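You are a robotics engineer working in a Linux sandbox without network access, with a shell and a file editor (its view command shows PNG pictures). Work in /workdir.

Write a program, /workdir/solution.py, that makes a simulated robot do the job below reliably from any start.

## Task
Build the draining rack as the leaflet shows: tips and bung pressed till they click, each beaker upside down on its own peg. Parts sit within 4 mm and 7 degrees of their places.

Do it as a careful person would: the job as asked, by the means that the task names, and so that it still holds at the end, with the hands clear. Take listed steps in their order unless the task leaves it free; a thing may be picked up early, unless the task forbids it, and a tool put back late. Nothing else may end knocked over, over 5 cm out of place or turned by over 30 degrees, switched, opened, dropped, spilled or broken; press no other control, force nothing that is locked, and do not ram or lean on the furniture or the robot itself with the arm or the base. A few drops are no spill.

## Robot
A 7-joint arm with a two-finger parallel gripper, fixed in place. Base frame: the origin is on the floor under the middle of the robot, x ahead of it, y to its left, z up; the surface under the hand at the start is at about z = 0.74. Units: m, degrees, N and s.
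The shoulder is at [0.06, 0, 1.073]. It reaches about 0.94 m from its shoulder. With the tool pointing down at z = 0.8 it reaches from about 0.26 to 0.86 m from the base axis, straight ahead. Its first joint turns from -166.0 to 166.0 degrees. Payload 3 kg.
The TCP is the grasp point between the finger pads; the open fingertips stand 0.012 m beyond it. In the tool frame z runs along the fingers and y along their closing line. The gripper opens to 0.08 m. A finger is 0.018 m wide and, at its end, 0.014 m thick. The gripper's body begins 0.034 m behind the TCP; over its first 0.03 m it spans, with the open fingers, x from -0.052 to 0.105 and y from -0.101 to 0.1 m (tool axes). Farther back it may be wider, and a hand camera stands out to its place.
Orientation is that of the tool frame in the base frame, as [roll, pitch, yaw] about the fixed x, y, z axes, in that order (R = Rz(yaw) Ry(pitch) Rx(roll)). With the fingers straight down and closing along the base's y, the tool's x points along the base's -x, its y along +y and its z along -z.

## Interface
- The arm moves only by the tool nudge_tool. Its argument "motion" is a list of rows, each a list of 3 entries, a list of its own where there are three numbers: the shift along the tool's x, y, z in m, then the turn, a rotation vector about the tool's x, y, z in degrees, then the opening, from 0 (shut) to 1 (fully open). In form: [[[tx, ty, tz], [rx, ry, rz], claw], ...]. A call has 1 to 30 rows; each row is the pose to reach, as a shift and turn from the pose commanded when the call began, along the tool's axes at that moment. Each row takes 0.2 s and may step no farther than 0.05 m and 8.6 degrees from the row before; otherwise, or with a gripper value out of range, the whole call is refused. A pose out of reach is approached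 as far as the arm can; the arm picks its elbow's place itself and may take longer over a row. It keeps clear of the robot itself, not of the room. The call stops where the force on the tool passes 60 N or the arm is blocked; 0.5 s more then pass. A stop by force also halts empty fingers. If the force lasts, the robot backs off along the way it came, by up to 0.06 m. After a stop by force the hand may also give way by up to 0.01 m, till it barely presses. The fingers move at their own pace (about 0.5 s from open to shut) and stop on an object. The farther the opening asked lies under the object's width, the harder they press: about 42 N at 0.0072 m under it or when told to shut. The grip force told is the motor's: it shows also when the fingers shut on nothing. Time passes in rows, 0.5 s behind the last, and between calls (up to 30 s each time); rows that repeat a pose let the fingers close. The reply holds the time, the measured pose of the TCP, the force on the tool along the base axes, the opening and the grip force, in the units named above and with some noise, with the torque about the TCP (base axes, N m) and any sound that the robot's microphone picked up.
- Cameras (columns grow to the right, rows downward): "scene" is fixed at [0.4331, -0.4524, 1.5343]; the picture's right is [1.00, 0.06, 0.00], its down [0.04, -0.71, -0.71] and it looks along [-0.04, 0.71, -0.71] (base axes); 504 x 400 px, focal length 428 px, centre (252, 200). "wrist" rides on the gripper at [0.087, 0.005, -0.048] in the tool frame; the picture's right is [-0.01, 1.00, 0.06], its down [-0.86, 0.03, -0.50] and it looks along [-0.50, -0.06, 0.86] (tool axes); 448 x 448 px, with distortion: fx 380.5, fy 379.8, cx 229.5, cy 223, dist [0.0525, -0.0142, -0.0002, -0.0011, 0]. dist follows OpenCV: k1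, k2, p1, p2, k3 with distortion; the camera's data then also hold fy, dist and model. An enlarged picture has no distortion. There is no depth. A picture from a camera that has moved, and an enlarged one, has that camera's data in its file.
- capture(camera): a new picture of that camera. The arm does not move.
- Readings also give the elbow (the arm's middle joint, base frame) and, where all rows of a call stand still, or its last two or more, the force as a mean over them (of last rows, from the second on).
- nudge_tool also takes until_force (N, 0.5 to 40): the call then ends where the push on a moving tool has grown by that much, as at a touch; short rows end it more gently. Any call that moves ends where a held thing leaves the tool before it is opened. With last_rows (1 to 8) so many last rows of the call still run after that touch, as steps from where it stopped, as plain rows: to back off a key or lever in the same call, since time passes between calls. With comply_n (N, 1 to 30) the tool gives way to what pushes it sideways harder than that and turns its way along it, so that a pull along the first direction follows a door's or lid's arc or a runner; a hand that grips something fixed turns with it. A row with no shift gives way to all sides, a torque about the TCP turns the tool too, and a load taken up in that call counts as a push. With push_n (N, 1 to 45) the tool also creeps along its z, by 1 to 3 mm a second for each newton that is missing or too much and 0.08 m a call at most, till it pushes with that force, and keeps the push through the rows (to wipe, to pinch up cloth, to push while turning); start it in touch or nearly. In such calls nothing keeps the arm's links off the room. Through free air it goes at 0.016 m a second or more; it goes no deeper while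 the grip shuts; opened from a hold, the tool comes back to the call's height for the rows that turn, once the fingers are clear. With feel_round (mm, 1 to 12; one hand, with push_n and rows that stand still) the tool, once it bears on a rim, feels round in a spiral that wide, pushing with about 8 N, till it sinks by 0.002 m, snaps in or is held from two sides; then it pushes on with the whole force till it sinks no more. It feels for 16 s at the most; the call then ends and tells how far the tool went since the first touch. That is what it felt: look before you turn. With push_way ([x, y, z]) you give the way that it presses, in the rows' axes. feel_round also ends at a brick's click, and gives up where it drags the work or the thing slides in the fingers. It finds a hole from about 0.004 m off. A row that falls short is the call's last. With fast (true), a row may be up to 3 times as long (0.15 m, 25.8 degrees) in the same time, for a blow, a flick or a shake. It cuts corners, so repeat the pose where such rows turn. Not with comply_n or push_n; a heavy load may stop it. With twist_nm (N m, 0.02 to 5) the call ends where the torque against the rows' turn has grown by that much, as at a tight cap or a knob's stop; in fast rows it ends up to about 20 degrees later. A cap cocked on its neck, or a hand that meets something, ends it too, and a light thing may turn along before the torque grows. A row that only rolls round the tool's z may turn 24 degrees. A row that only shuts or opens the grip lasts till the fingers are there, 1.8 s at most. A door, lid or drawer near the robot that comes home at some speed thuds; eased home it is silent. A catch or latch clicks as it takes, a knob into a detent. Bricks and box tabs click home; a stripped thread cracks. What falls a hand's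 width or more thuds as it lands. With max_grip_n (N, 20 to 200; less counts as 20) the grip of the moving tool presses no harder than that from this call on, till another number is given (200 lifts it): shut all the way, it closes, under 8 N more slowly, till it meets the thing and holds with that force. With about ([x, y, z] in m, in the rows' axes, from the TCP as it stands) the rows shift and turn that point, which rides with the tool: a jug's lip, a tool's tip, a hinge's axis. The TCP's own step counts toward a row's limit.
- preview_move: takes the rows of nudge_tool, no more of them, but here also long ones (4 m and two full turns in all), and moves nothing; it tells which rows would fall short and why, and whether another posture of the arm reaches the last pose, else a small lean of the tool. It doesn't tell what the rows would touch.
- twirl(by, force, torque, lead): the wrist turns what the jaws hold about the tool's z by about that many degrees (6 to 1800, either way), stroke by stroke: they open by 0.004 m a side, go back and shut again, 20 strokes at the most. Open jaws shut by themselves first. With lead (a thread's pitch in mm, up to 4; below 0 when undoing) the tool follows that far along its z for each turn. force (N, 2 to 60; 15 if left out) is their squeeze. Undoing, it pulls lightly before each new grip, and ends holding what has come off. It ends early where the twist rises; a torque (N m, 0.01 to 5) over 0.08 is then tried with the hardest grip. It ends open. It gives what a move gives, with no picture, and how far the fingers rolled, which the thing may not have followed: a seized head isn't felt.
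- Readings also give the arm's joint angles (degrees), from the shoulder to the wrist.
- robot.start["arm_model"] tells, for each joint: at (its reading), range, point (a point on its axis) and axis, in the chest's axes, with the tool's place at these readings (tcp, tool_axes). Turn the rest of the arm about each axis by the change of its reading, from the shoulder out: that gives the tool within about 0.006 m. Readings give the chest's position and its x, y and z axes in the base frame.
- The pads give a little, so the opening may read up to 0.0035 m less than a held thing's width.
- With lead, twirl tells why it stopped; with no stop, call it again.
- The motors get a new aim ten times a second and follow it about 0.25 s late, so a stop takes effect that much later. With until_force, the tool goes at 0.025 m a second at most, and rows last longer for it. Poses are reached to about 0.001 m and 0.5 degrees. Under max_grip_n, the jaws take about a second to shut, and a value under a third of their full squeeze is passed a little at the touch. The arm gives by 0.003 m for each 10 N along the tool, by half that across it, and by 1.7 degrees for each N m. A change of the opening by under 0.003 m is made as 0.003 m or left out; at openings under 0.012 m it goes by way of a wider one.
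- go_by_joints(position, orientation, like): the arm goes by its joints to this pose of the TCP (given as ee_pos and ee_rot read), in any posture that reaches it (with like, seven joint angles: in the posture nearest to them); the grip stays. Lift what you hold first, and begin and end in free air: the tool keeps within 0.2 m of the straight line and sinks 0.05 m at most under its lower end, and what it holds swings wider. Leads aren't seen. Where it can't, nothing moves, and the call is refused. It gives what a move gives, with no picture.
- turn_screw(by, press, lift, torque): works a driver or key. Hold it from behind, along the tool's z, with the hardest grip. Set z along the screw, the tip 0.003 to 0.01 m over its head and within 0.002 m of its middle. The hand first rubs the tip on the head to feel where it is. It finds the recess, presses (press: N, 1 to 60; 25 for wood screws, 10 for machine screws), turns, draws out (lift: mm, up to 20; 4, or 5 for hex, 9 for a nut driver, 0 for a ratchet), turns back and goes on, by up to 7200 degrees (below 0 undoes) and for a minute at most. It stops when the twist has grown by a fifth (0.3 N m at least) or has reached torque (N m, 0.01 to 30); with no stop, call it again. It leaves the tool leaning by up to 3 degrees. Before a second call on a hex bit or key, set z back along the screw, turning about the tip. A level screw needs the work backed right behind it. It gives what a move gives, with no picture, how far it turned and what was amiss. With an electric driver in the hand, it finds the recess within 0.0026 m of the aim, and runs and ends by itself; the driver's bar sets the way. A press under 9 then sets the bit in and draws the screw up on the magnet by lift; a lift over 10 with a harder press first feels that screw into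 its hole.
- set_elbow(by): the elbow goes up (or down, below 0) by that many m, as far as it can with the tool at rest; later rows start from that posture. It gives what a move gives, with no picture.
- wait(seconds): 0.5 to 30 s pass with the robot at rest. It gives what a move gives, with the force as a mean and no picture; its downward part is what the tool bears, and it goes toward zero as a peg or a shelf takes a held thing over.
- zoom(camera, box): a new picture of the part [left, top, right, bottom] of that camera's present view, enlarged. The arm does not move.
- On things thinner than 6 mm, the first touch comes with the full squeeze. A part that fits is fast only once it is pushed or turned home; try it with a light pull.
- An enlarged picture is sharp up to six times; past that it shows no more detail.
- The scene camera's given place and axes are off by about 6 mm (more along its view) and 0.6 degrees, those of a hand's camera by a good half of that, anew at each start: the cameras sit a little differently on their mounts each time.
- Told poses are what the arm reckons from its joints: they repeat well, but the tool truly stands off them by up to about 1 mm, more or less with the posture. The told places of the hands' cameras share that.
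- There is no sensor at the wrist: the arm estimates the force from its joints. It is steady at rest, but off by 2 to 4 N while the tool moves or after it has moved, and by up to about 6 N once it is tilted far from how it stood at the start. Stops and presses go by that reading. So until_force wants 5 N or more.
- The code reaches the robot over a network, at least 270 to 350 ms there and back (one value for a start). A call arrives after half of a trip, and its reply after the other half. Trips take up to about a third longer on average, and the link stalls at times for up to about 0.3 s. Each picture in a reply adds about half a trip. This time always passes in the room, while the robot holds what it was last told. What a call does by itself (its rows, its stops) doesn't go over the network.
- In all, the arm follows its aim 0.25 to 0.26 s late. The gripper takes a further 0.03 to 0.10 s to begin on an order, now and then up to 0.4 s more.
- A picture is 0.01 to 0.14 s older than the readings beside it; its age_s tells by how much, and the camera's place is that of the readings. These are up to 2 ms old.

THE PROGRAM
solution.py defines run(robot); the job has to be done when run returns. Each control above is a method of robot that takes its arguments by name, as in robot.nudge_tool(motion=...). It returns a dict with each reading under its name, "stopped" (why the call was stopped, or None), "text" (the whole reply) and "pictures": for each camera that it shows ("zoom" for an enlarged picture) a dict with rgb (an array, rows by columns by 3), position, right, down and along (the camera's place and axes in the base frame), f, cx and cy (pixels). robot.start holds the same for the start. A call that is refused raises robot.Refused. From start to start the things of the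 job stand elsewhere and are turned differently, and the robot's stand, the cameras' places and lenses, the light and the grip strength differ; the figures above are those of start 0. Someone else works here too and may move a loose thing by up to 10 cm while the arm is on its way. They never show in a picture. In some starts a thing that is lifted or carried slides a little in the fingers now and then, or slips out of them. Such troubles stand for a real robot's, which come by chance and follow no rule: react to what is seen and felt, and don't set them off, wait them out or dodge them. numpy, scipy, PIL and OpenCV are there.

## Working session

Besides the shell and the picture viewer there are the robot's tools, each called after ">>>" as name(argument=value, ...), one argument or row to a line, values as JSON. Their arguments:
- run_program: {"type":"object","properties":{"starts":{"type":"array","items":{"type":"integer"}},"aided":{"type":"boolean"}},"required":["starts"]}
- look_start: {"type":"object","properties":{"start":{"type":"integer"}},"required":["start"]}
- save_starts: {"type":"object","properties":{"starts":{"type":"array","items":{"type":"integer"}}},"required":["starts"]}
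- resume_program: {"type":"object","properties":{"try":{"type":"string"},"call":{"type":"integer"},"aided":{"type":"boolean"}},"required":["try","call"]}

Start 0 reads:
time_s: 0.0
ee_pos: [0.1156, 0.539, 1.0041]
ee_rot: [-180.0, 0.0, -179.9]
force: [-0.2, 0.0, -0.1]
wrist_torque: [-0.04, -0.03, 0.05]
grip_width: 0.08
finger_force: 0.1
joint angles: [84.0, 3.4, 0.1, 124.8, 0.0, 51.8, 84.0]
elbow: [0.07, 0.1, 1.3841]
chest position: [0.0002, -0.0001, 1.0729]
chest axes: [[1.0, 0.0003, 0.0], [-0.0003, 1.0, 0.0], [0.0, 0.0, 1.0]]
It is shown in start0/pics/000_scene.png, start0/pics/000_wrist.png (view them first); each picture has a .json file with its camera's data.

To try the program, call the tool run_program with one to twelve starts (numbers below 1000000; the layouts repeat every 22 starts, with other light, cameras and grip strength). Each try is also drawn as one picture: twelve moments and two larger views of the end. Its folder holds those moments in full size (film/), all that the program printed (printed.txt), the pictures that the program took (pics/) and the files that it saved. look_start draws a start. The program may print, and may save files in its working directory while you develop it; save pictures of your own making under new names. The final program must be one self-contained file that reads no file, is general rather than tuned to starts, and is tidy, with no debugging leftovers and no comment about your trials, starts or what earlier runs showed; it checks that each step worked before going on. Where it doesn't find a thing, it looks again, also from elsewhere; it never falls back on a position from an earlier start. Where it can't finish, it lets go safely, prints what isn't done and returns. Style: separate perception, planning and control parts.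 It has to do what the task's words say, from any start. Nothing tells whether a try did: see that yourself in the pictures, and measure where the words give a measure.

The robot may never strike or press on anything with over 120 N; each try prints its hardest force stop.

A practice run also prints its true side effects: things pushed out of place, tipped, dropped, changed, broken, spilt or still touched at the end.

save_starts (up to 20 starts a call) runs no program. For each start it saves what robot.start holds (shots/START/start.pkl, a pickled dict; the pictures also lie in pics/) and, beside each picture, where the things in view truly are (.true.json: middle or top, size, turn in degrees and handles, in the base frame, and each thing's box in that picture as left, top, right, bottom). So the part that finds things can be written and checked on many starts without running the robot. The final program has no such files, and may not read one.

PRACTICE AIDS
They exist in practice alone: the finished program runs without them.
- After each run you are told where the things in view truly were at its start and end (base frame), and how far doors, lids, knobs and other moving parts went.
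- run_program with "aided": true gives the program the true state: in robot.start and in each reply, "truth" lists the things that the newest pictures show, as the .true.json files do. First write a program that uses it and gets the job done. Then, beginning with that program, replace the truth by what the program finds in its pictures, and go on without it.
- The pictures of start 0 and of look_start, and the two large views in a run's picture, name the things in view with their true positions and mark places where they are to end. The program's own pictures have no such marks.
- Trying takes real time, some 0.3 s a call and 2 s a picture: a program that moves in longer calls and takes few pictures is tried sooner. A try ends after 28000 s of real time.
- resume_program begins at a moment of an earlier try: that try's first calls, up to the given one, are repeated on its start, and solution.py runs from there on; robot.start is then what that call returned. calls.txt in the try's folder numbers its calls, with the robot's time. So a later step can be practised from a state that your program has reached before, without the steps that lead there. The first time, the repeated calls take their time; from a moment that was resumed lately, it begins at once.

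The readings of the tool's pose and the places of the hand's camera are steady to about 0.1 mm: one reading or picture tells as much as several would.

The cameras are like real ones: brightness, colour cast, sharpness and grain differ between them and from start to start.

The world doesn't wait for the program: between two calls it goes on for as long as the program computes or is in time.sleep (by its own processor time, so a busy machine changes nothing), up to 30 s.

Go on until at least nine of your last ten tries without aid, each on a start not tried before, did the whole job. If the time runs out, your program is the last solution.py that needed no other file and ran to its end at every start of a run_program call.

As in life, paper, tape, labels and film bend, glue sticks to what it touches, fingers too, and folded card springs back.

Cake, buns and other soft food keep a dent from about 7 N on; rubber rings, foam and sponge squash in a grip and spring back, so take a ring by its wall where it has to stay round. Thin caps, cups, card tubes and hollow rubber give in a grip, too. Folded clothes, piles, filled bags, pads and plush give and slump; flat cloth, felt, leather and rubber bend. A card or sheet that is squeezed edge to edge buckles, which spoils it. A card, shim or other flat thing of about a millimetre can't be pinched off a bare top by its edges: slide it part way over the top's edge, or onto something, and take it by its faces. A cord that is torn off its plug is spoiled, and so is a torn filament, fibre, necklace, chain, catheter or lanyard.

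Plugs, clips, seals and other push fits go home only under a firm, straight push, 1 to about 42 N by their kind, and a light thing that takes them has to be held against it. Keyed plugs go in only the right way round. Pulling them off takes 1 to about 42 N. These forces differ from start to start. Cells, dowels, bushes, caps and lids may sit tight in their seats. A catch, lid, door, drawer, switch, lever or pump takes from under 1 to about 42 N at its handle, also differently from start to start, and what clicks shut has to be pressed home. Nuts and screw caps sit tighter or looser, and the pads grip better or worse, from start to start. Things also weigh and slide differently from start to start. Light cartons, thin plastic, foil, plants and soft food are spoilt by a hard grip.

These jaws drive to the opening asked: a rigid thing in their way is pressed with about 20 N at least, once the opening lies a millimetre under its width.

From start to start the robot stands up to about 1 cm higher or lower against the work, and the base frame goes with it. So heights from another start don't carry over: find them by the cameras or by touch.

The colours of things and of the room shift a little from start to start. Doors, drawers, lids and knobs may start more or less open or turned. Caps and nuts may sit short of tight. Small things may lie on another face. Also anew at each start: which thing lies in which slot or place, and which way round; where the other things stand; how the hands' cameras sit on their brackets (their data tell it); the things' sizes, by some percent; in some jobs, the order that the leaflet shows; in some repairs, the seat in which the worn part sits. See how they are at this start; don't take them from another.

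```bash
cd /workdir; ls -laR . | head -50; cat start0/pics/*.json; nproc; python3 -V
```

```text
.:
total 16
drwxr-xr-x  4 agent agent 4096 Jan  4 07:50 .
drwxr-xr-x 22 root  root  4096 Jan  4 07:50 ..
drwxr-xr-x  2 agent agent 4096 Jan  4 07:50 pics
drwxr-xr-x  3 agent agent 4096 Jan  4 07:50 start0

./pics:
total 8
drwxr-xr-x 2 agent agent 4096 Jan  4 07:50 .
drwxr-xr-x 4 agent agent 4096 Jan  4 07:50 ..

./start0:
total 12
drwxr-xr-x 3 agent agent 4096 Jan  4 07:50 .
drwxr-xr-x 4 agent agent 4096 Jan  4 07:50 ..
drwxr-xr-x 2 agent agent 4096 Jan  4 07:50 pics

./start0/pics:
total 596
drwxr-xr-x 2 agent agent   4096 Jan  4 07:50 .
drwxr-xr-x 3 agent agent   4096 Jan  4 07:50 ..
-rw-r--r-- 1 agent agent    196 Jan  1  1970 000_scene.json
-rw-r--r-- 1 agent agent 344993 Jan  1  1970 000_scene.png
-rw-r--r-- 1 agent agent    276 Jan  1  1970 000_wrist.json
-rw-r--r-- 1 agent agent 245275 Jan  1  1970 000_wrist.png
{"position": [0.4331, -0.4524, 1.5343], "right": [0.9983, 0.0588, 0.0], "down": [0.0416, -0.7057, -0.7072], "along": [-0.0416, 0.706, -0.707], "f": 428.4, "cx": 252.0, "cy": 200.0, "age_s": 0.077}{"position": [0.0282, 0.5455, 1.0527], "right": [0.006, 0.998, -0.0631], "down": [0.8644, 0.0266, 0.502], "along": [0.5028, -0.0575, -0.8626], "f": 380.5, "cx": 229.5, "cy": 223.0, "fy": 379.8, "dist": [0.0525, -0.0142, -0.0002, -0.0011, 0], "model": "radial", "age_s": 0.087}2
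Python 3.13.15
```

View /workdir/start0/pics/000_scene.png

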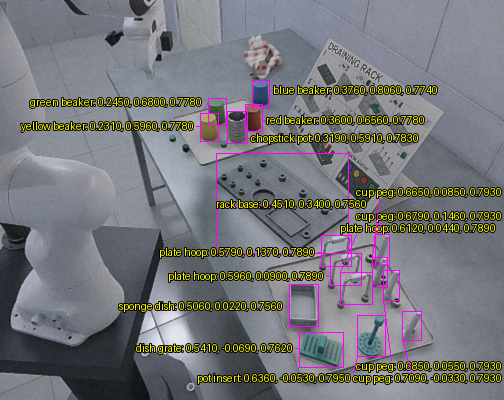

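View /workdir/start0/pics/000_wrist.png

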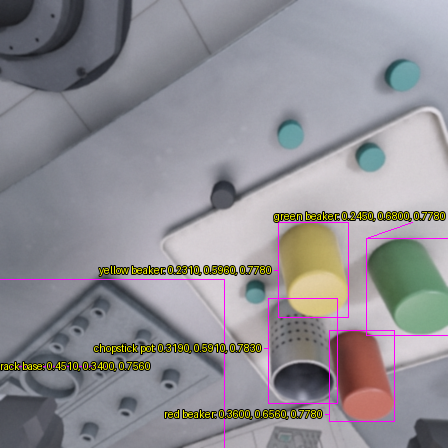

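>>> save_starts(
  starts=[0,1,2,3,4,5,6,7,8,9,10,11,12,13,14,15,16,17,18,19],
)

```text
shots/0: start.pkl, pics/000_scene.true.json, pics/000_wrist.true.json
shots/1: start.pkl, pics/000_scene.true.json, pics/000_wrist.true.json
shots/2: start.pkl, pics/000_scene.true.json, pics/000_wrist.true.json
shots/3: start.pkl, pics/000_scene.true.json, pics/000_wrist.true.json
shots/4: start.pkl, pics/000_scene.true.json, pics/000_wrist.true.json
shots/5: start.pkl, pics/000_scene.true.json, pics/000_wrist.true.json
shots/6: start.pkl, pics/000_scene.true.json, pics/000_wrist.true.json
shots/7: start.pkl, pics/000_scene.true.json, pics/000_wrist.true.json
shots/8: start.pkl, pics/000_scene.true.json, pics/000_wrist.true.json
shots/9: start.pkl, pics/000_scene.true.json, pics/000_wrist.true.json
shots/10: start.pkl, pics/000_scene.true.json, pics/000_wrist.true.json
shots/11: start.pkl, pics/000_scene.true.json, pics/000_wrist.true.json
shots/12: start.pkl, pics/000_scene.true.json, pics/000_wrist.true.json
shots/13: start.pkl, pics/000_scene.true.json, pics/000_wrist.true.json
shots/14: start.pkl, pics/000_scene.true.json, pics/000_wrist.true.json
shots/15: start.pkl, pics/000_scene.true.json, pics/000_wrist.true.json
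shots/16: start.pkl, pics/000_scene.true.json, pics/000_wrist.true.json
shots/17: start.pkl, pics/000_scene.true.json, pics/000_wrist.true.json
shots/18: start.pkl, pics/000_scene.true.json, pics/000_wrist.true.json
shots/19: start.pkl, pics/000_scene.true.json, pics/000_wrist.true.json
```

```bash
cd /workdir; ls -R shots | head -30; ls pics | head; cat shots/0/pics/*.true.json; free -g; pip list 2>/dev/null
```

```text
shots:
0
1
10
11
12
13
14
15
16
17
18
19
2
3
4
5
6
7
8
9

shots/0:
pics
start.pkl

shots/0/pics:
000_scene.json
000_scene.png
000_scene.true.json
{"time_s": 0.0, "things": [{"name": "rack base", "centre": [0.451, 0.34, 0.756], "size": [0.319, 0.179, 0.032], "yaw": -46.0, "tilt": 0, "foot_top_z": [0.74, 0.772], "box": [216, 153, 348, 253]}, {"name": "plate hoop", "centre": [0.579, 0.137, 0.789], "size": [0.012, 0.063, 0.092], "yaw": -70.0, "tilt": 5, "foot_top_z": [0.743, 0.836], "box": [321, 235, 351, 266]}, {"name": "plate hoop", "centre": [0.596, 0.09, 0.789], "size": [0.012, 0.063, 0.092], "yaw": -70.0, "tilt": 5, "foot_top_z": [0.743, 0.836], "box": [330, 253, 361, 285]}, {"name": "plate hoop", "centre": [0.612, 0.044, 0.789], "size": [0.012, 0.063, 0.092], "yaw": -70.0, "tilt": 5, "foot_top_z": [0.743, 0.836], "box": [340, 272, 372, 304]}, {"name": "cup peg", "centre": [0.679, 0.146, 0.793], "size": [0.019, 0.019, 0.099], "yaw": -126.0, "tilt": 0, "foot_top_z": [0.744, 0.842], "box": [375, 234, 389, 265]}, {"name": "blue beaker", "centre": [0.376, 0.806, 0.774], "size": [0.056, 0.056, 0.068], "yaw": -2.0, "tilt": 0, "foot_top_z": [0.74, 0.807], "box": [252, 80, 269, 106]}, {"name": "cup peg", "centre": [0.665, 0.085, 0.793], "size": [0.019, 0.019, 0.099], "yaw": -163.0, "tilt": 0, "foot_top_z": [0.744, 0.842], "box": [372, 257, 387, 287]}, {"name":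 "yellow beaker", "centre": [0.231, 0.596, 0.778], "size": [0.056, 0.056, 0.068], "yaw": -15.0, "tilt": 0, "foot_top_z": [0.744, 0.811], "box": [200, 113, 218, 141]}, {"name": "cup peg", "centre": [0.685, 0.055, 0.793], "size": [0.019, 0.019, 0.099], "yaw": -160.0, "tilt": 0, "foot_top_z": [0.744, 0.842], "box": [383, 270, 399, 300]}, {"name": "red beaker", "centre": [0.36, 0.656, 0.778], "size": [0.056, 0.056, 0.068], "yaw": -171.0, "tilt": 0, "foot_top_z": [0.744, 0.811], "box": [245, 104, 262, 131]}, {"name": "cup peg", "centre": [0.709, -0.033, 0.793], "size": [0.019, 0.019, 0.099], "yaw": 72.0, "tilt": 0, "foot_top_z": [0.744, 0.842], "box": [402, 311, 421, 340]}, {"name": "green beaker", "centre": [0.245, 0.68, 0.778], "size": [0.056, 0.056, 0.068], "yaw": 10.0, "tilt": 0, "foot_top_z": [0.744, 0.811], "box": [208, 98, 226, 125]}, {"name": "chopstick pot", "centre": [0.319, 0.591, 0.783], "size": [0.056, 0.056, 0.08], "yaw": 91.0, "tilt": 0, "foot_top_z": [0.744, 0.823], "box": [227, 111, 247, 143]}, {"name": "pot insert", "centre": [0.636, -0.053, 0.795], "size": [0.047, 0.047, 0.103], "yaw": -141.0, "tilt": 0, "foot_top_z": [0.744, 0.846], "box": [357, 315, 385, 356]}, {"name": "sponge dish", "centre": [0.506, 0.022, 0.756], "size": [0.084, 0.056, 0.024], "yaw": -89.0, "tilt": 0, "foot_top_z": [0.744, 0.768], "box": [289, 284, 318, 326]}, {"name": "dish grate", "centre": [0.541, -0.069, 0.762], "size": [0.075, 0.047, 0.036], "yaw": -16.0, "tilt": 0, "foot_top_z": [0.744, 0.78], "box": [299, 332, 343, 367]}]}{"time_s": 0.0, "things": [{"name": "rack base", "centre": [0.451, 0.34, 0.756], "size": [0.319, 0.179, 0.032], "yaw": -46.0, "tilt": 0, "foot_top_z": [0.74, 0.772], "box": [-4, 279, 224, 456]}, {"name": "plate hoop", "centre": [0.579, 0.137, 0.789], "size": [0.012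, 0.063, 0.092], "yaw": -70.0, "tilt": 5, "foot_top_z": [0.743, 0.836]}, {"name": "plate hoop", "centre": [0.596, 0.09, 0.789], "size": [0.012, 0.063, 0.092], "yaw": -70.0, "tilt": 5, "foot_top_z": [0.743, 0.836]}, {"name": "plate hoop", "centre": [0.612, 0.044, 0.789], "size": [0.012, 0.063, 0.092], "yaw": -70.0, "tilt": 5, "foot_top_z": [0.743, 0.836]}, {"name": "cup peg", "centre": [0.679, 0.146, 0.793], "size": [0.019, 0.019, 0.099], "yaw": -126.0, "tilt": 0, "foot_top_z": [0.744, 0.842]}, {"name": "blue beaker", "centre": [0.376, 0.806, 0.774], "size": [0.056, 0.056, 0.068], "yaw": -2.0, "tilt": 0, "foot_top_z": [0.74, 0.807]}, {"name": "cup peg", "centre": [0.665, 0.085, 0.793], "size": [0.019, 0.019, 0.099], "yaw": -163.0, "tilt": 0, "foot_top_z": [0.744, 0.842]}, {"name": "yellow beaker", "centre": [0.231, 0.596, 0.778], "size": [0.056, 0.056, 0.068], "yaw": -15.0, "tilt": 0, "foot_top_z": [0.744, 0.811], "box": [278, 222, 348, 317]}, {"name": "cup peg", "centre": [0.685, 0.055, 0.793], "size": [0.019, 0.019, 0.099], "yaw": -160.0, "tilt": 0, "foot_top_z": [0.744, 0.842]}, {"name": "red beaker", "centre": [0.36, 0.656, 0.778], "size": [0.056, 0.056, 0.068], "yaw": -171.0, "tilt": 0, "foot_top_z": [0.744, 0.811], "box": [329, 330, 394, 421]}, {"name": "cup peg", "centre": [0.709, -0.033, 0.793], "size": [0.019, 0.019, 0.099], "yaw": 72.0, "tilt": 0, "foot_top_z": [0.744, 0.842]}, {"name": "green beaker", "centre": [0.245, 0.68, 0.778], "size": [0.056, 0.056, 0.068], "yaw": 10.0, "tilt": 0, "foot_top_z": [0.744, 0.811], "box": [366, 238, 458, 335]}, {"name": "chopstick pot", "centre": [0.319, 0.591, 0.783], "size": [0.056, 0.056, 0.08], "yaw": 91.0, "tilt": 0, "foot_top_z": [0.744, 0.823], "box": [268, 298, 337, 403]}, {"name": "pot insert", "centre": [0.636, -0.053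, 0.795], "size": [0.047, 0.047, 0.103], "yaw": -141.0, "tilt": 0, "foot_top_z": [0.744, 0.846]}, {"name": "sponge dish", "centre": [0.506, 0.022, 0.756], "size": [0.084, 0.056, 0.024], "yaw": -89.0, "tilt": 0, "foot_top_z": [0.744, 0.768]}, {"name": "dish grate", "centre": [0.541, -0.069, 0.762], "size": [0.075, 0.047, 0.036], "yaw": -16.0, "tilt": 0, "foot_top_z": [0.744, 0.78]}]}               total        used        free      shared  buff/cache   available
Mem:               3           0           3           0           0           3
Swap:              0           0           0
```

```bash
cd /workdir; python3 -c "
import pickle,numpy,scipy,cv2,PIL
print(numpy.__version__,scipy.__version__,cv2.__version__,PIL.__version__)
d=pickle.load(open('shots/0/start.pkl','rb'))
for k,v in d.items():
    if k=='pictures':
        for c,p in v.items(): print(c,{a:(b if a!='rgb' else b.shape) for a,b in p.items()})
    else: print(k,v)
"
python3 -c "import torch" ; python3 -c "import matplotlib"; python3 -c "import sklearn"; python3 -c "import numba"; which gcc g++ cc
python3 - <<'E'
from PIL import Image
for k in range(2):
  for cam,(w,h) in (('scene',(504,400)),):
    M=Image.new('RGB',(w*4,h*3))
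    for i in range(12):
        s=k*12+i
        if s<20: M.paste(Image.open(f'/workdir/shots/{s}/pics/000_{cam}.png'),((i%4)*w,(i//4)*h))
    M.save(f'/workdir/pics/m_{cam}{k}.png')
E
```

```text
2.3.5 1.16.1 4.12.0 12.3.0
stopped None
text time_s: 0.0
ee_pos: [0.1156, 0.539, 1.0041]
ee_rot: [-180.0, 0.0, -179.9]
force: [-0.2, 0.0, -0.1]
wrist_torque: [-0.04, -0.03, 0.05]
grip_width: 0.08
finger_force: 0.1
joint angles: [84.0, 3.4, 0.1, 124.8, 0.0, 51.8, 84.0]
elbow: [0.07, 0.1, 1.3841]
chest position: [0.0002, -0.0001, 1.0729]
chest axes: [[1.0, 0.0003, 0.0], [-0.0003, 1.0, 0.0], [0.0, 0.0, 1.0]]
time_s 0.0
ee_pos [0.1156, 0.539, 1.0041]
ee_rot [-180.0, 0.0, -179.9]
force [-0.2, 0.0, -0.1]
wrist_torque [-0.04, -0.03, 0.05]
grip_width 0.08
finger_force 0.1
joint angles [84.0, 3.4, 0.1, 124.8, 0.0, 51.8, 84.0]
elbow [0.07, 0.1, 1.3841]
chest position [0.0002, -0.0001, 1.0729]
chest axes [[1.0, 0.0003, 0.0], [-0.0003, 1.0, 0.0], [0.0, 0.0, 1.0]]
scene {'position': array([ 0.4331, -0.4524,  1.5343]), 'right': array([0.9983, 0.0588, 0.    ]), 'down': array([ 0.0416, -0.7057, -0.7072]), 'along': array([-0.0416,  0.706 , -0.707 ]), 'f': 428.4, 'cx': 252.0, 'cy': 200.0, 'age_s': 0.077, 'rgb': (400, 504, 3)}
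wrist {'position': array([0.0282, 0.5455, 1.0527]), 'right': array([ 0.006 ,  0.998 , -0.0631]), 'down': array([0.8644, 0.0266, 0.502 ]), 'along': array([ 0.5028, -0.0575, -0.8626]), 'f': 380.5, 'cx': 229.5, 'cy': 223.0, 'fy': 379.8, 'dist': array([ 0.0525, -0.0142, -0.0002, -0.0011,  0.    ]), 'model': 'radial', 'age_s': 0.087, 'rgb': (448, 448, 3)}
arm_model {'at': [84.0, 3.38, 0.1, 124.79, -0.01, 51.78, 84.0], 'range': [[-164.0, 164.0], [-99.0, 99.0], [-164.0, 164.0], [6.0, 174.0], [-164.0, 164.0], [-33.0, 179.0], [-209.0, 119.0]], 'point': [[0.06, 0.0, 0.0], [0.06, 0.0, 0.0], [0.062, 0.0186, 0.3154], [0.0704, 0.1005, 0.3106], [0.1067, 0.4515, 0.1381], [0.1067, 0.4515, 0.1381], [0.1157, 0.5391, 0.0311]], 'axis': [[0.0, 0.0, 1.0], [-0.9945, 0.1046, 0.0], [0.0062, 0.0587, 0.9983], [-0.9947, 0.1028, 0.0001], [0.0807, 0.7819, -0.6181], [-0.9947, 0.1027, -0.0001], [0.0001, 0.0007, -1.0]], 'slides': [False, False, False, False, False, False, False], 'tcp': [0.1157, 0.5391, -0.0689], 'tool_axes': [[-1.0, -0.0019, -0.0001], [-0.0019, 1.0, 0.0007], [0.0001, 0.0007, -1.0]]}Traceback (most recent call last):
  File "<string>", line 1, in <module>
    import torch
ModuleNotFoundError: No module named 'torch'
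Traceback (most recent call last):
  File "<string>", line 1, in <module>
    import matplotlib
ModuleNotFoundError: No module named 'matplotlib'
Traceback (most recent call last):
  File "<string>", line 1, in <module>
    import sklearn
ModuleNotFoundError: No module named 'sklearn'
Traceback (most recent call last):
  File "<string>", line 1, in <module>
    import numba
ModuleNotFoundError: No module named 'numba'
which: no gcc in (/usr/local/sbin:/usr/local/bin:/usr/sbin:/usr/bin:/sbin:/bin)
which: no g++ in (/usr/local/sbin:/usr/local/bin:/usr/sbin:/usr/bin:/sbin:/bin)
which: no cc in (/usr/local/sbin:/usr/local/bin:/usr/sbin:/usr/bin:/sbin:/bin)
```

View /workdir/pics/m_scene0.png

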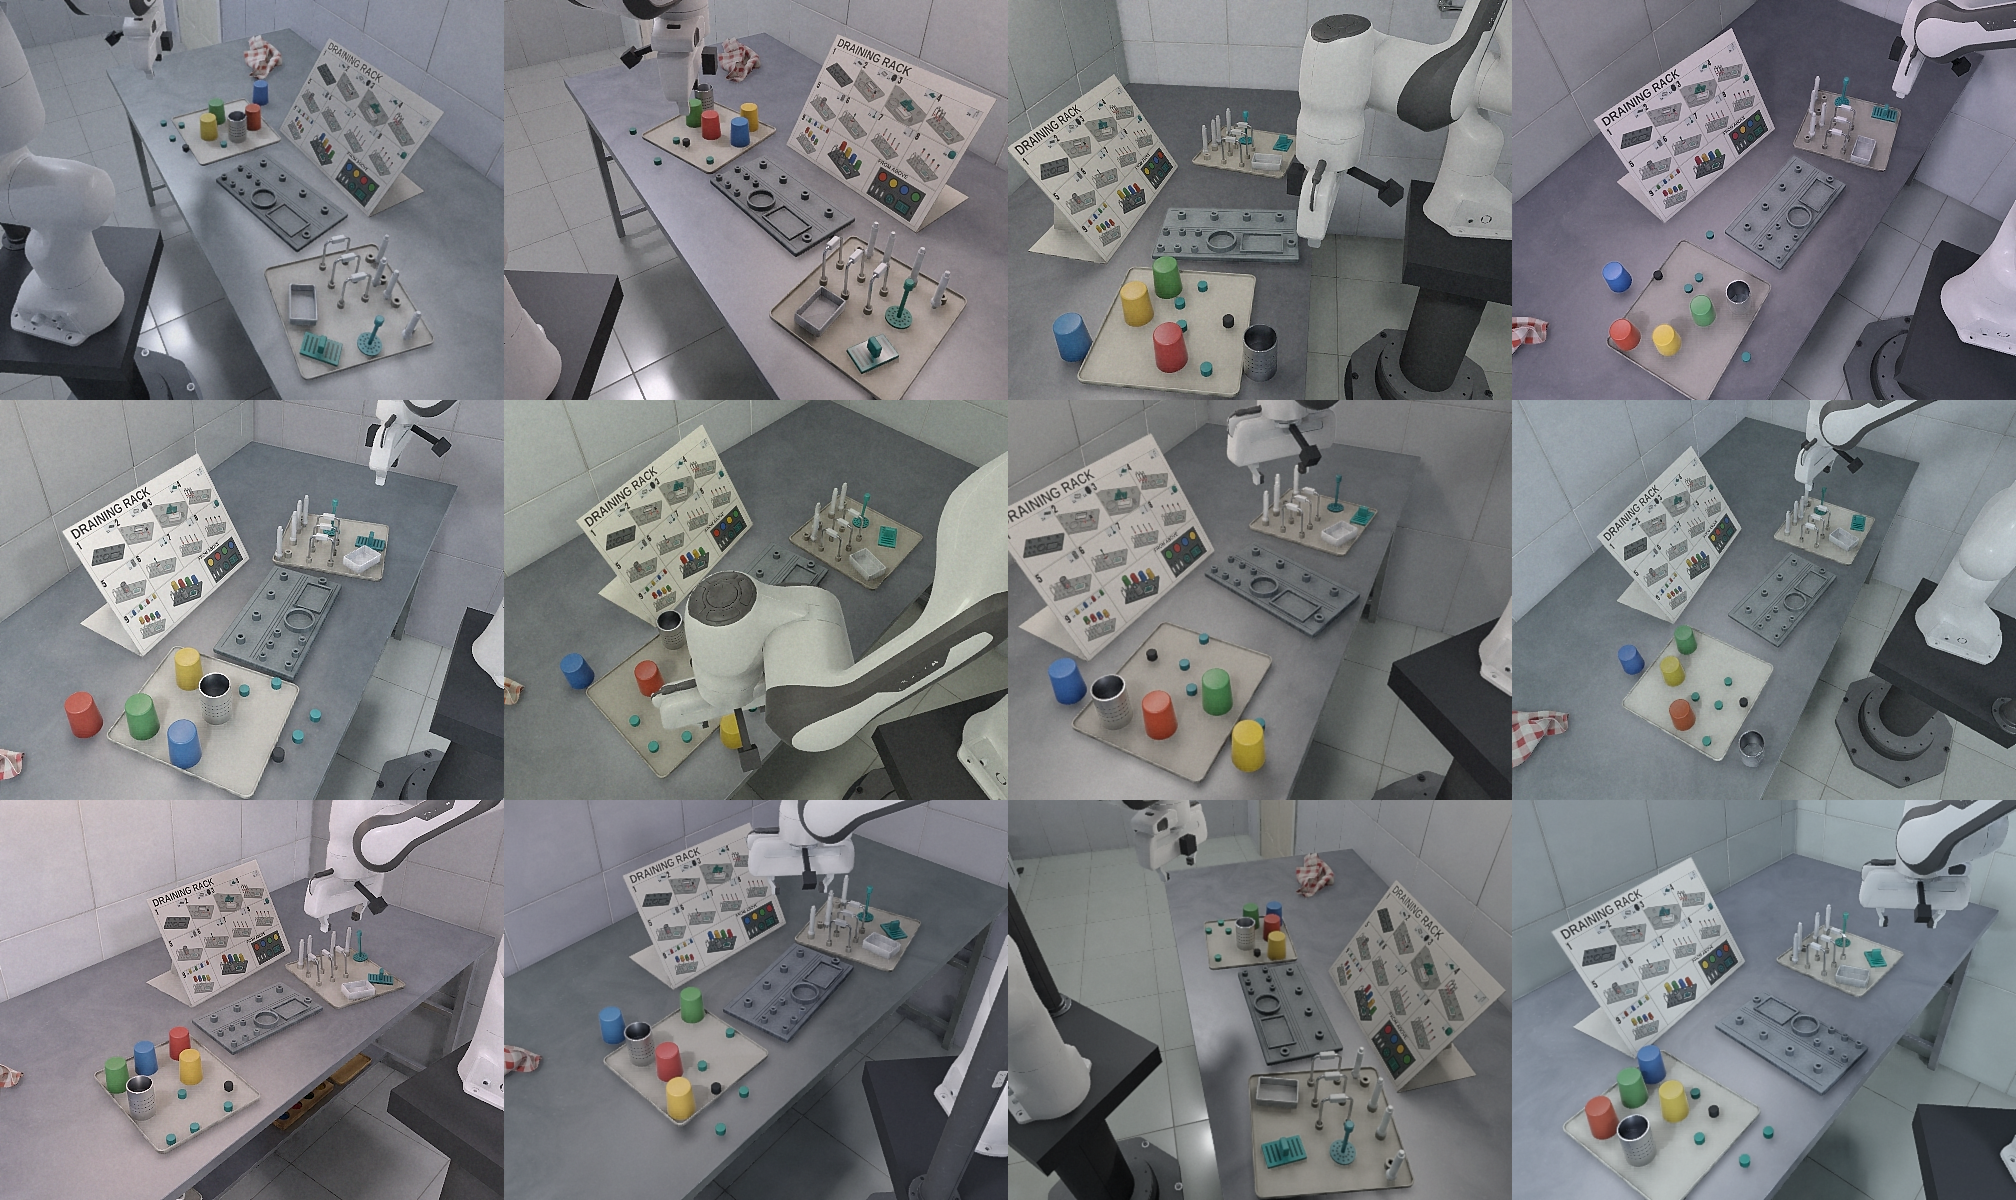

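View /workdir/pics/m_scene1.png

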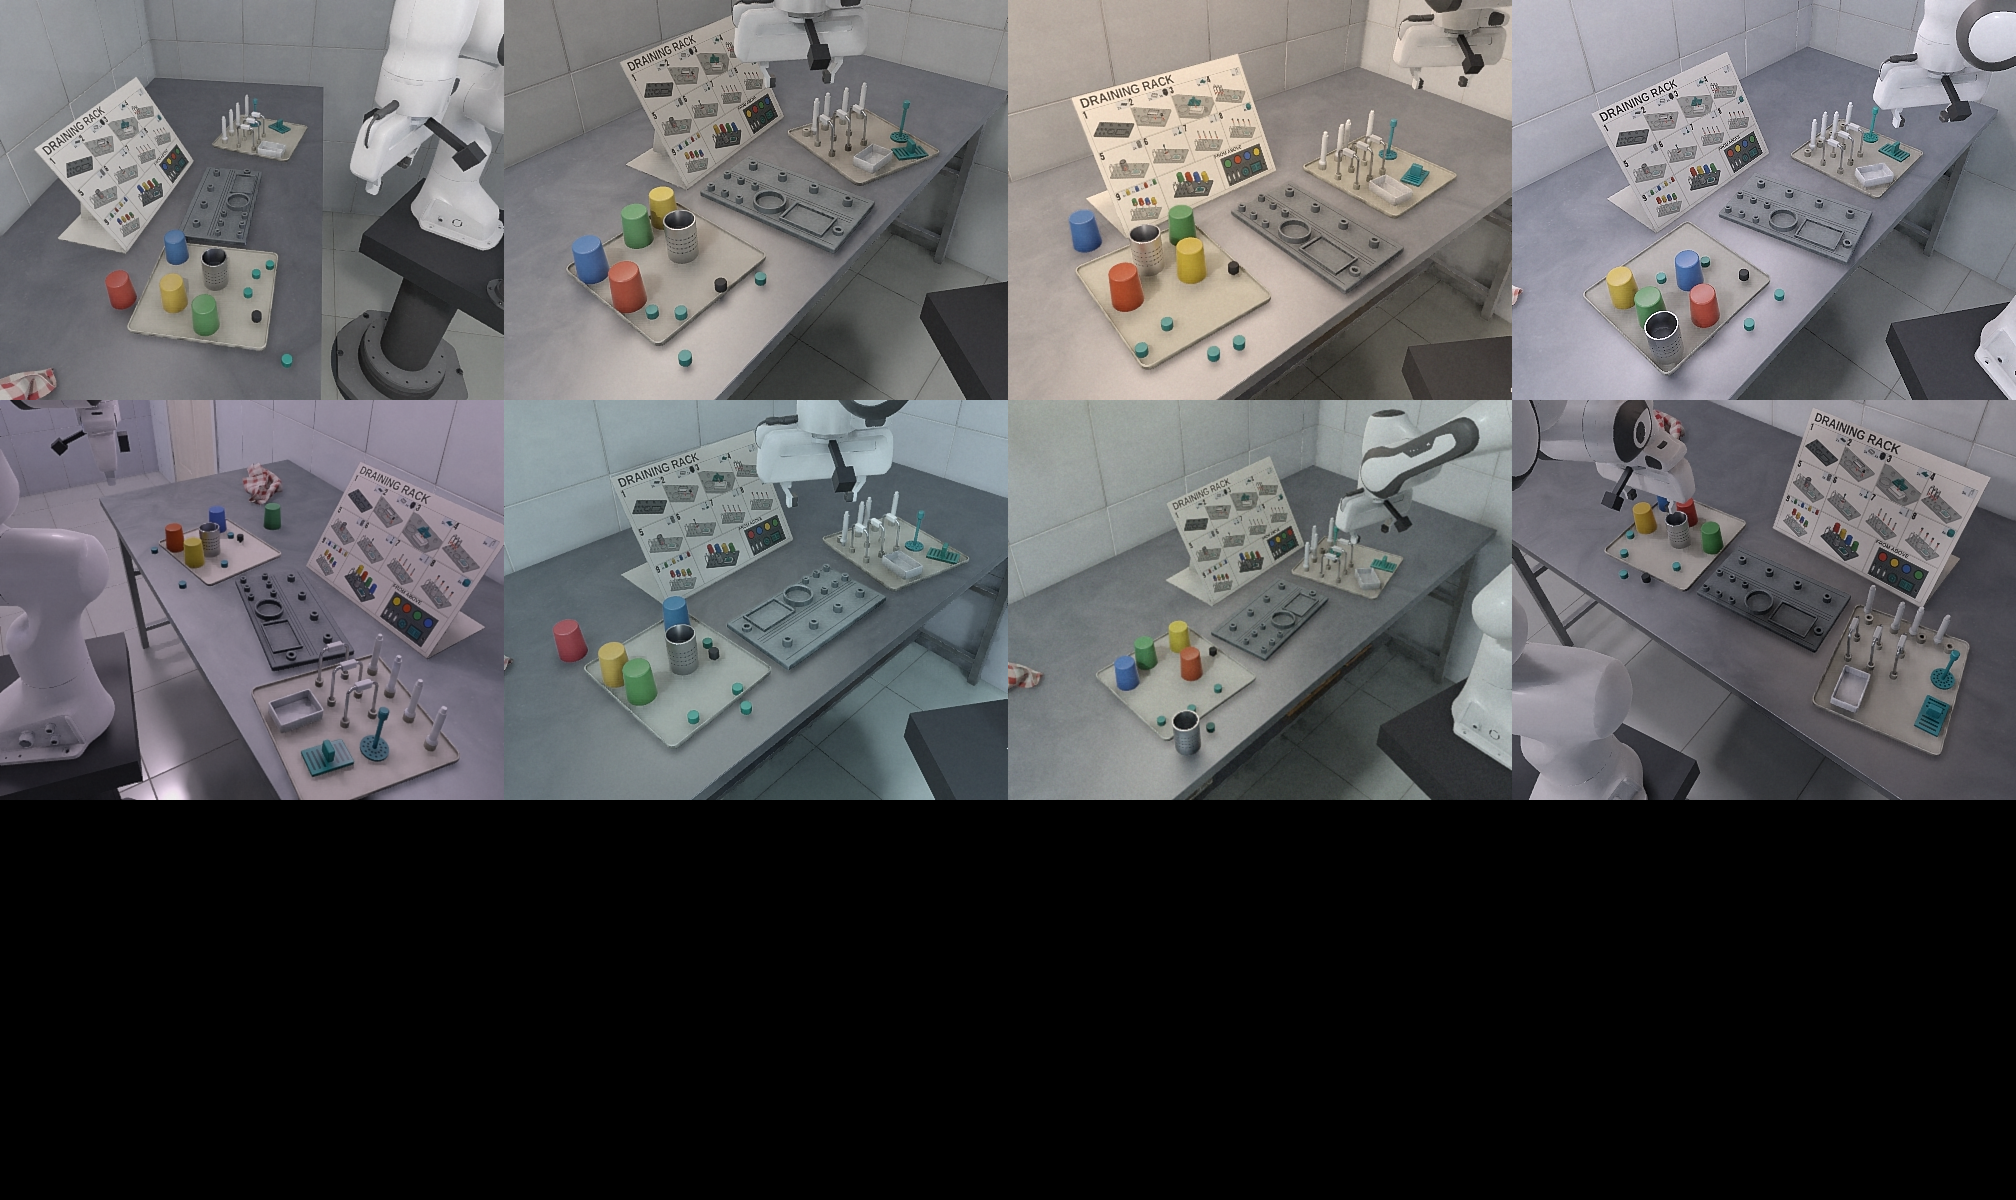

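```bash
cd /workdir; cat > solution.py <<'E'
def run(robot):
    print(robot.start.get('truth'))
    boxes=[[55,45,255,255]]
    for (x,y) in [(100,145),(135,125),(172,105),(205,75),(125,185),(160,165),(195,140),(215,120),(150,220),(188,187),(223,160)]:
        boxes.append([x-32,y-32,x+32,y+32])
    boxes+= [[265,85,395,190],[205,160,345,285],[160,240,260,340],[230,265,330,365]]
    for b in boxes:
        r=robot.zoom(camera='scene',box=b)
        p=r['pictures']['zoom']
        print(b,p['rgb'].shape,{k:v for k,v in p.items() if k!='rgb'})
    print(r['text'])
E
```

```text
(no output)
```

>>> run_program(
  starts=[4],
  aided=true,
)

```text
start 4: the program ran to its end; ended at 8 s after 16 calls; force stops 0; side effects: none; picture: runs/002_start4/film.png
truly, at the start (base frame, m): rack base middle [0.535, 0.122, 0.762], turned -87.0 degrees; plate hoop middle [0.539, -0.111, 0.797], turned -78.0 degrees; plate hoop middle [0.549, -0.161, 0.797], turned -78.0 degrees; plate hoop middle [0.56, -0.212, 0.797], turned -78.0 degrees; cup peg middle [0.643, -0.08, 0.801], turned -116.0 degrees; yellow beaker middle [0.62, 0.377, 0.785], turned 139.0 degrees; cup peg middle [0.639, -0.165, 0.802], turned -78.0 degrees; red beaker middle [0.73, 0.556, 0.781], turned 161.0 degrees; cup peg middle [0.652, -0.226, 0.802], turned -78.0 degrees; green beaker middle [0.632, 0.51, 0.785], turned -46.0 degrees; cup peg middle [0.647, -0.262, 0.801], turned -179.0 degrees; blue beaker middle [0.533, 0.52, 0.785], turned -64.0 degrees; chopstick pot middle [0.53, 0.42, 0.791], turned 164.0 degrees; pot insert middle [0.566, -0.273, 0.803], turned 66.0 degrees; sponge dish middle [0.442, -0.169, 0.762], turned -112.0 degrees; dish grate middle [0.449,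 -0.264, 0.768], turned 9.0 degrees
truly, at the end (base frame, m): rack base middle [0.535, 0.122, 0.762], turned -87.0 degrees; plate hoop middle [0.539, -0.111, 0.797], turned -78.0 degrees; plate hoop middle [0.549, -0.161, 0.797], turned -78.0 degrees; plate hoop middle [0.56, -0.212, 0.797], turned -78.0 degrees; cup peg middle [0.643, -0.08, 0.801], turned -116.0 degrees; yellow beaker middle [0.62, 0.377, 0.785], turned 139.0 degrees; cup peg middle [0.639, -0.165, 0.802], turned -78.0 degrees; red beaker middle [0.73, 0.556, 0.781], turned 161.0 degrees; cup peg middle [0.652, -0.226, 0.802], turned -78.0 degrees; green beaker middle [0.632, 0.51, 0.785], turned -46.0 degrees; cup peg middle [0.647, -0.262, 0.801], turned -179.0 degrees; blue beaker middle [0.533, 0.52, 0.785], turned -64.0 degrees; chopstick pot middle [0.53, 0.42, 0.791], turned 164.0 degrees; pot insert middle [0.566, -0.273, 0.803], turned 66.0 degrees; sponge dish middle [0.442, -0.169, 0.762], turned -112.0 degrees; dish grate middle [0.449, -0.264, 0.768], turned 9.0 degrees
y': 418.8, 'age_s': 0.087}
[163, 108, 227, 172] (400, 504, 3) {'position': array([0.2121, 0.8598, 1.4933]), 'right': array([-0.8795, -0.476 ,  0.    ]), 'down': array([-0.3102,  0.5732, -0.7584]), 'along': array([ 0.361 , -0.667 , -0.6517]), 'f': 2928.9, 'cx': 608.2, 'cy': 575.0, 'age_s': 0.09}
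[183, 88, 247, 152] (400, 504, 3) {'position': array([0.2121, 0.8598, 1.4933]), 'right': array([-0.8795, -0.476 ,  0.    ]), 'down': array([-0.3102,  0.5732, -0.7584]), 'along': array([ 0.361 , -0.667 , -0.6517]), 'f': 2928.9, 'cx': 483.2, 'cy': 700.0, 'age_s': 0.101}
[118, 188, 182, 252] (400, 504, 3) {'position': array([0.2121, 0.8598, 1.4933]), 'right': array([-0.8795, -0.476 ,  0.    ]), 'down': array([-0.3102,  0.5732, -0.7584]), 'along': array([ 0.361 , -0.667 , -0.6517]), 'f': 2928.9, 'cx': 889.5, 'cy': 75.0, 'age_s': 0.081}
[156, 155, 220, 219] (400, 504, 3) {'position': array([0.2121, 0.8598, 1.4933]), 'right': array([-0.8795, -0.476 ,  0.    ]), 'down': array([-0.3102,  0.5732, -0.7584]), 'along': array([ 0.361 , -0.667 , -0.6517]), 'f': 2928.9, 'cx': 652.0, 'cy': 281.2, 'age_s': 0.085}
[191, 128, 255, 192] (400, 504, 3) {'position': array([0.2121, 0.8598, 1.4933]), 'right': array([-0.8795, -0.476 ,  0.    ]), 'down': array([-0.3102,  0.5732, -0.7584]), 'along': array([ 0.361 , -0.667 , -0.6517]), 'f': 2928.9, 'cx': 433.2, 'cy': 450.0, 'age_s': 0.099}
[265, 85, 395, 190] (400, 504, 3) {'position': array([0.2121, 0.8598, 1.4933]), 'right': array([-0.8795, -0.476 ,  0.    ]), 'down': array([-0.3102,  0.5732, -0.7584]), 'along': array([ 0.361 , -0.667 , -0.6517]), 'f': 1785.3, 'cx': -45.1, 'cy': 438.1, 'age_s': 0.093}
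[205, 160, 345, 285] (400, 504, 3) {'position': array([0.2121, 0.8598, 1.4933]), 'right': array([-0.8795, -0.476 ,  0.    ]), 'down': array([-0.3102,  0.5732, -0.7584]), 'along': array([ 0.361 , -0.667 , -0.6517]), 'f': 1499.6, 'cx': 178.4, 'cy': 128.0, 'age_s': 0.083}
[160, 240, 260, 340] (400, 504, 3) {'position': array([0.2121, 0.8598, 1.4933]), 'right': array([-0.8795, -0.476 ,  0.    ]), 'down': array([-0.3102,  0.5732, -0.7584]), 'along': array([ 0.361 , -0.667 , -0.6517]), 'f': 1874.5, 'cx': 420.0, 'cy': -160.0, 'age_s': 0.09}
[230, 265, 330, 365] (400, 504, 3) {'position': array([0.2121, 0.8598, 1.4933]), 'right': array([-0.8795, -0.476 ,  0.    ]), 'down': array([-0.3102,  0.5732, -0.7584]), 'along': array([ 0.361 , -0.667 , -0.6517]), 'f': 1874.5, 'cx': 140.0, 'cy': -260.0, 'age_s': 0.091}
4.00 times; it has an f, cx and cy of its own
```

```bash
cd /workdir; ls runs/* runs/002_start4/pics; cat > mont.py <<'E'
import sys
from PIL import Image
def mont(files,out,cols=4,scale=1):
    ims=[Image.open(f).convert('RGB') if isinstance(f,str) else (Image.fromarray(f)) for f in files]
    if scale!=1: ims=[i.resize((int(i.width*scale),int(i.height*scale)),Image.LANCZOS) for i in ims]
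    w=max(i.width for i in ims);h=max(i.height for i in ims)
    cols=min(cols,len(ims))
    M=Image.new('RGB',(w*cols,h*((len(ims)+cols-1)//cols)))
    for k,i in enumerate(ims): M.paste(i,((k%cols)*w,(k//cols)*h))
    M.save(out)
if __name__=='__main__':
    mont(sys.argv[4:],sys.argv[1],int(sys.argv[2]),float(sys.argv[3]))
E
python3 mont.py pics/a.png 4 1 $(ls runs/002_start4/pics/*zoom*.png | head -12); python3 mont.py pics/b.png 2 2 $(ls runs/002_start4/pics/*zoom*.png | tail -4)
```

```text
runs/002_start4:
calls.txt
film
film.png
pics
printed.txt
solution.py

runs/002_start4/pics:
000_scene.json
000_scene.png
000_wrist.json
000_wrist.png
001_zoom.json
001_zoom.png
002_zoom.json
002_zoom.png
003_zoom.json
003_zoom.png
004_zoom.json
004_zoom.png
005_zoom.json
005_zoom.png
006_zoom.json
006_zoom.png
007_zoom.json
007_zoom.png
008_zoom.json
008_zoom.png
009_zoom.json
009_zoom.png
010_zoom.json
010_zoom.png
011_zoom.json
011_zoom.png
013_zoom.json
013_zoom.png
014_zoom.json
014_zoom.png
015_zoom.json
015_zoom.png
016_zoom.json
016_zoom.png
017_zoom.json
017_zoom.png
```

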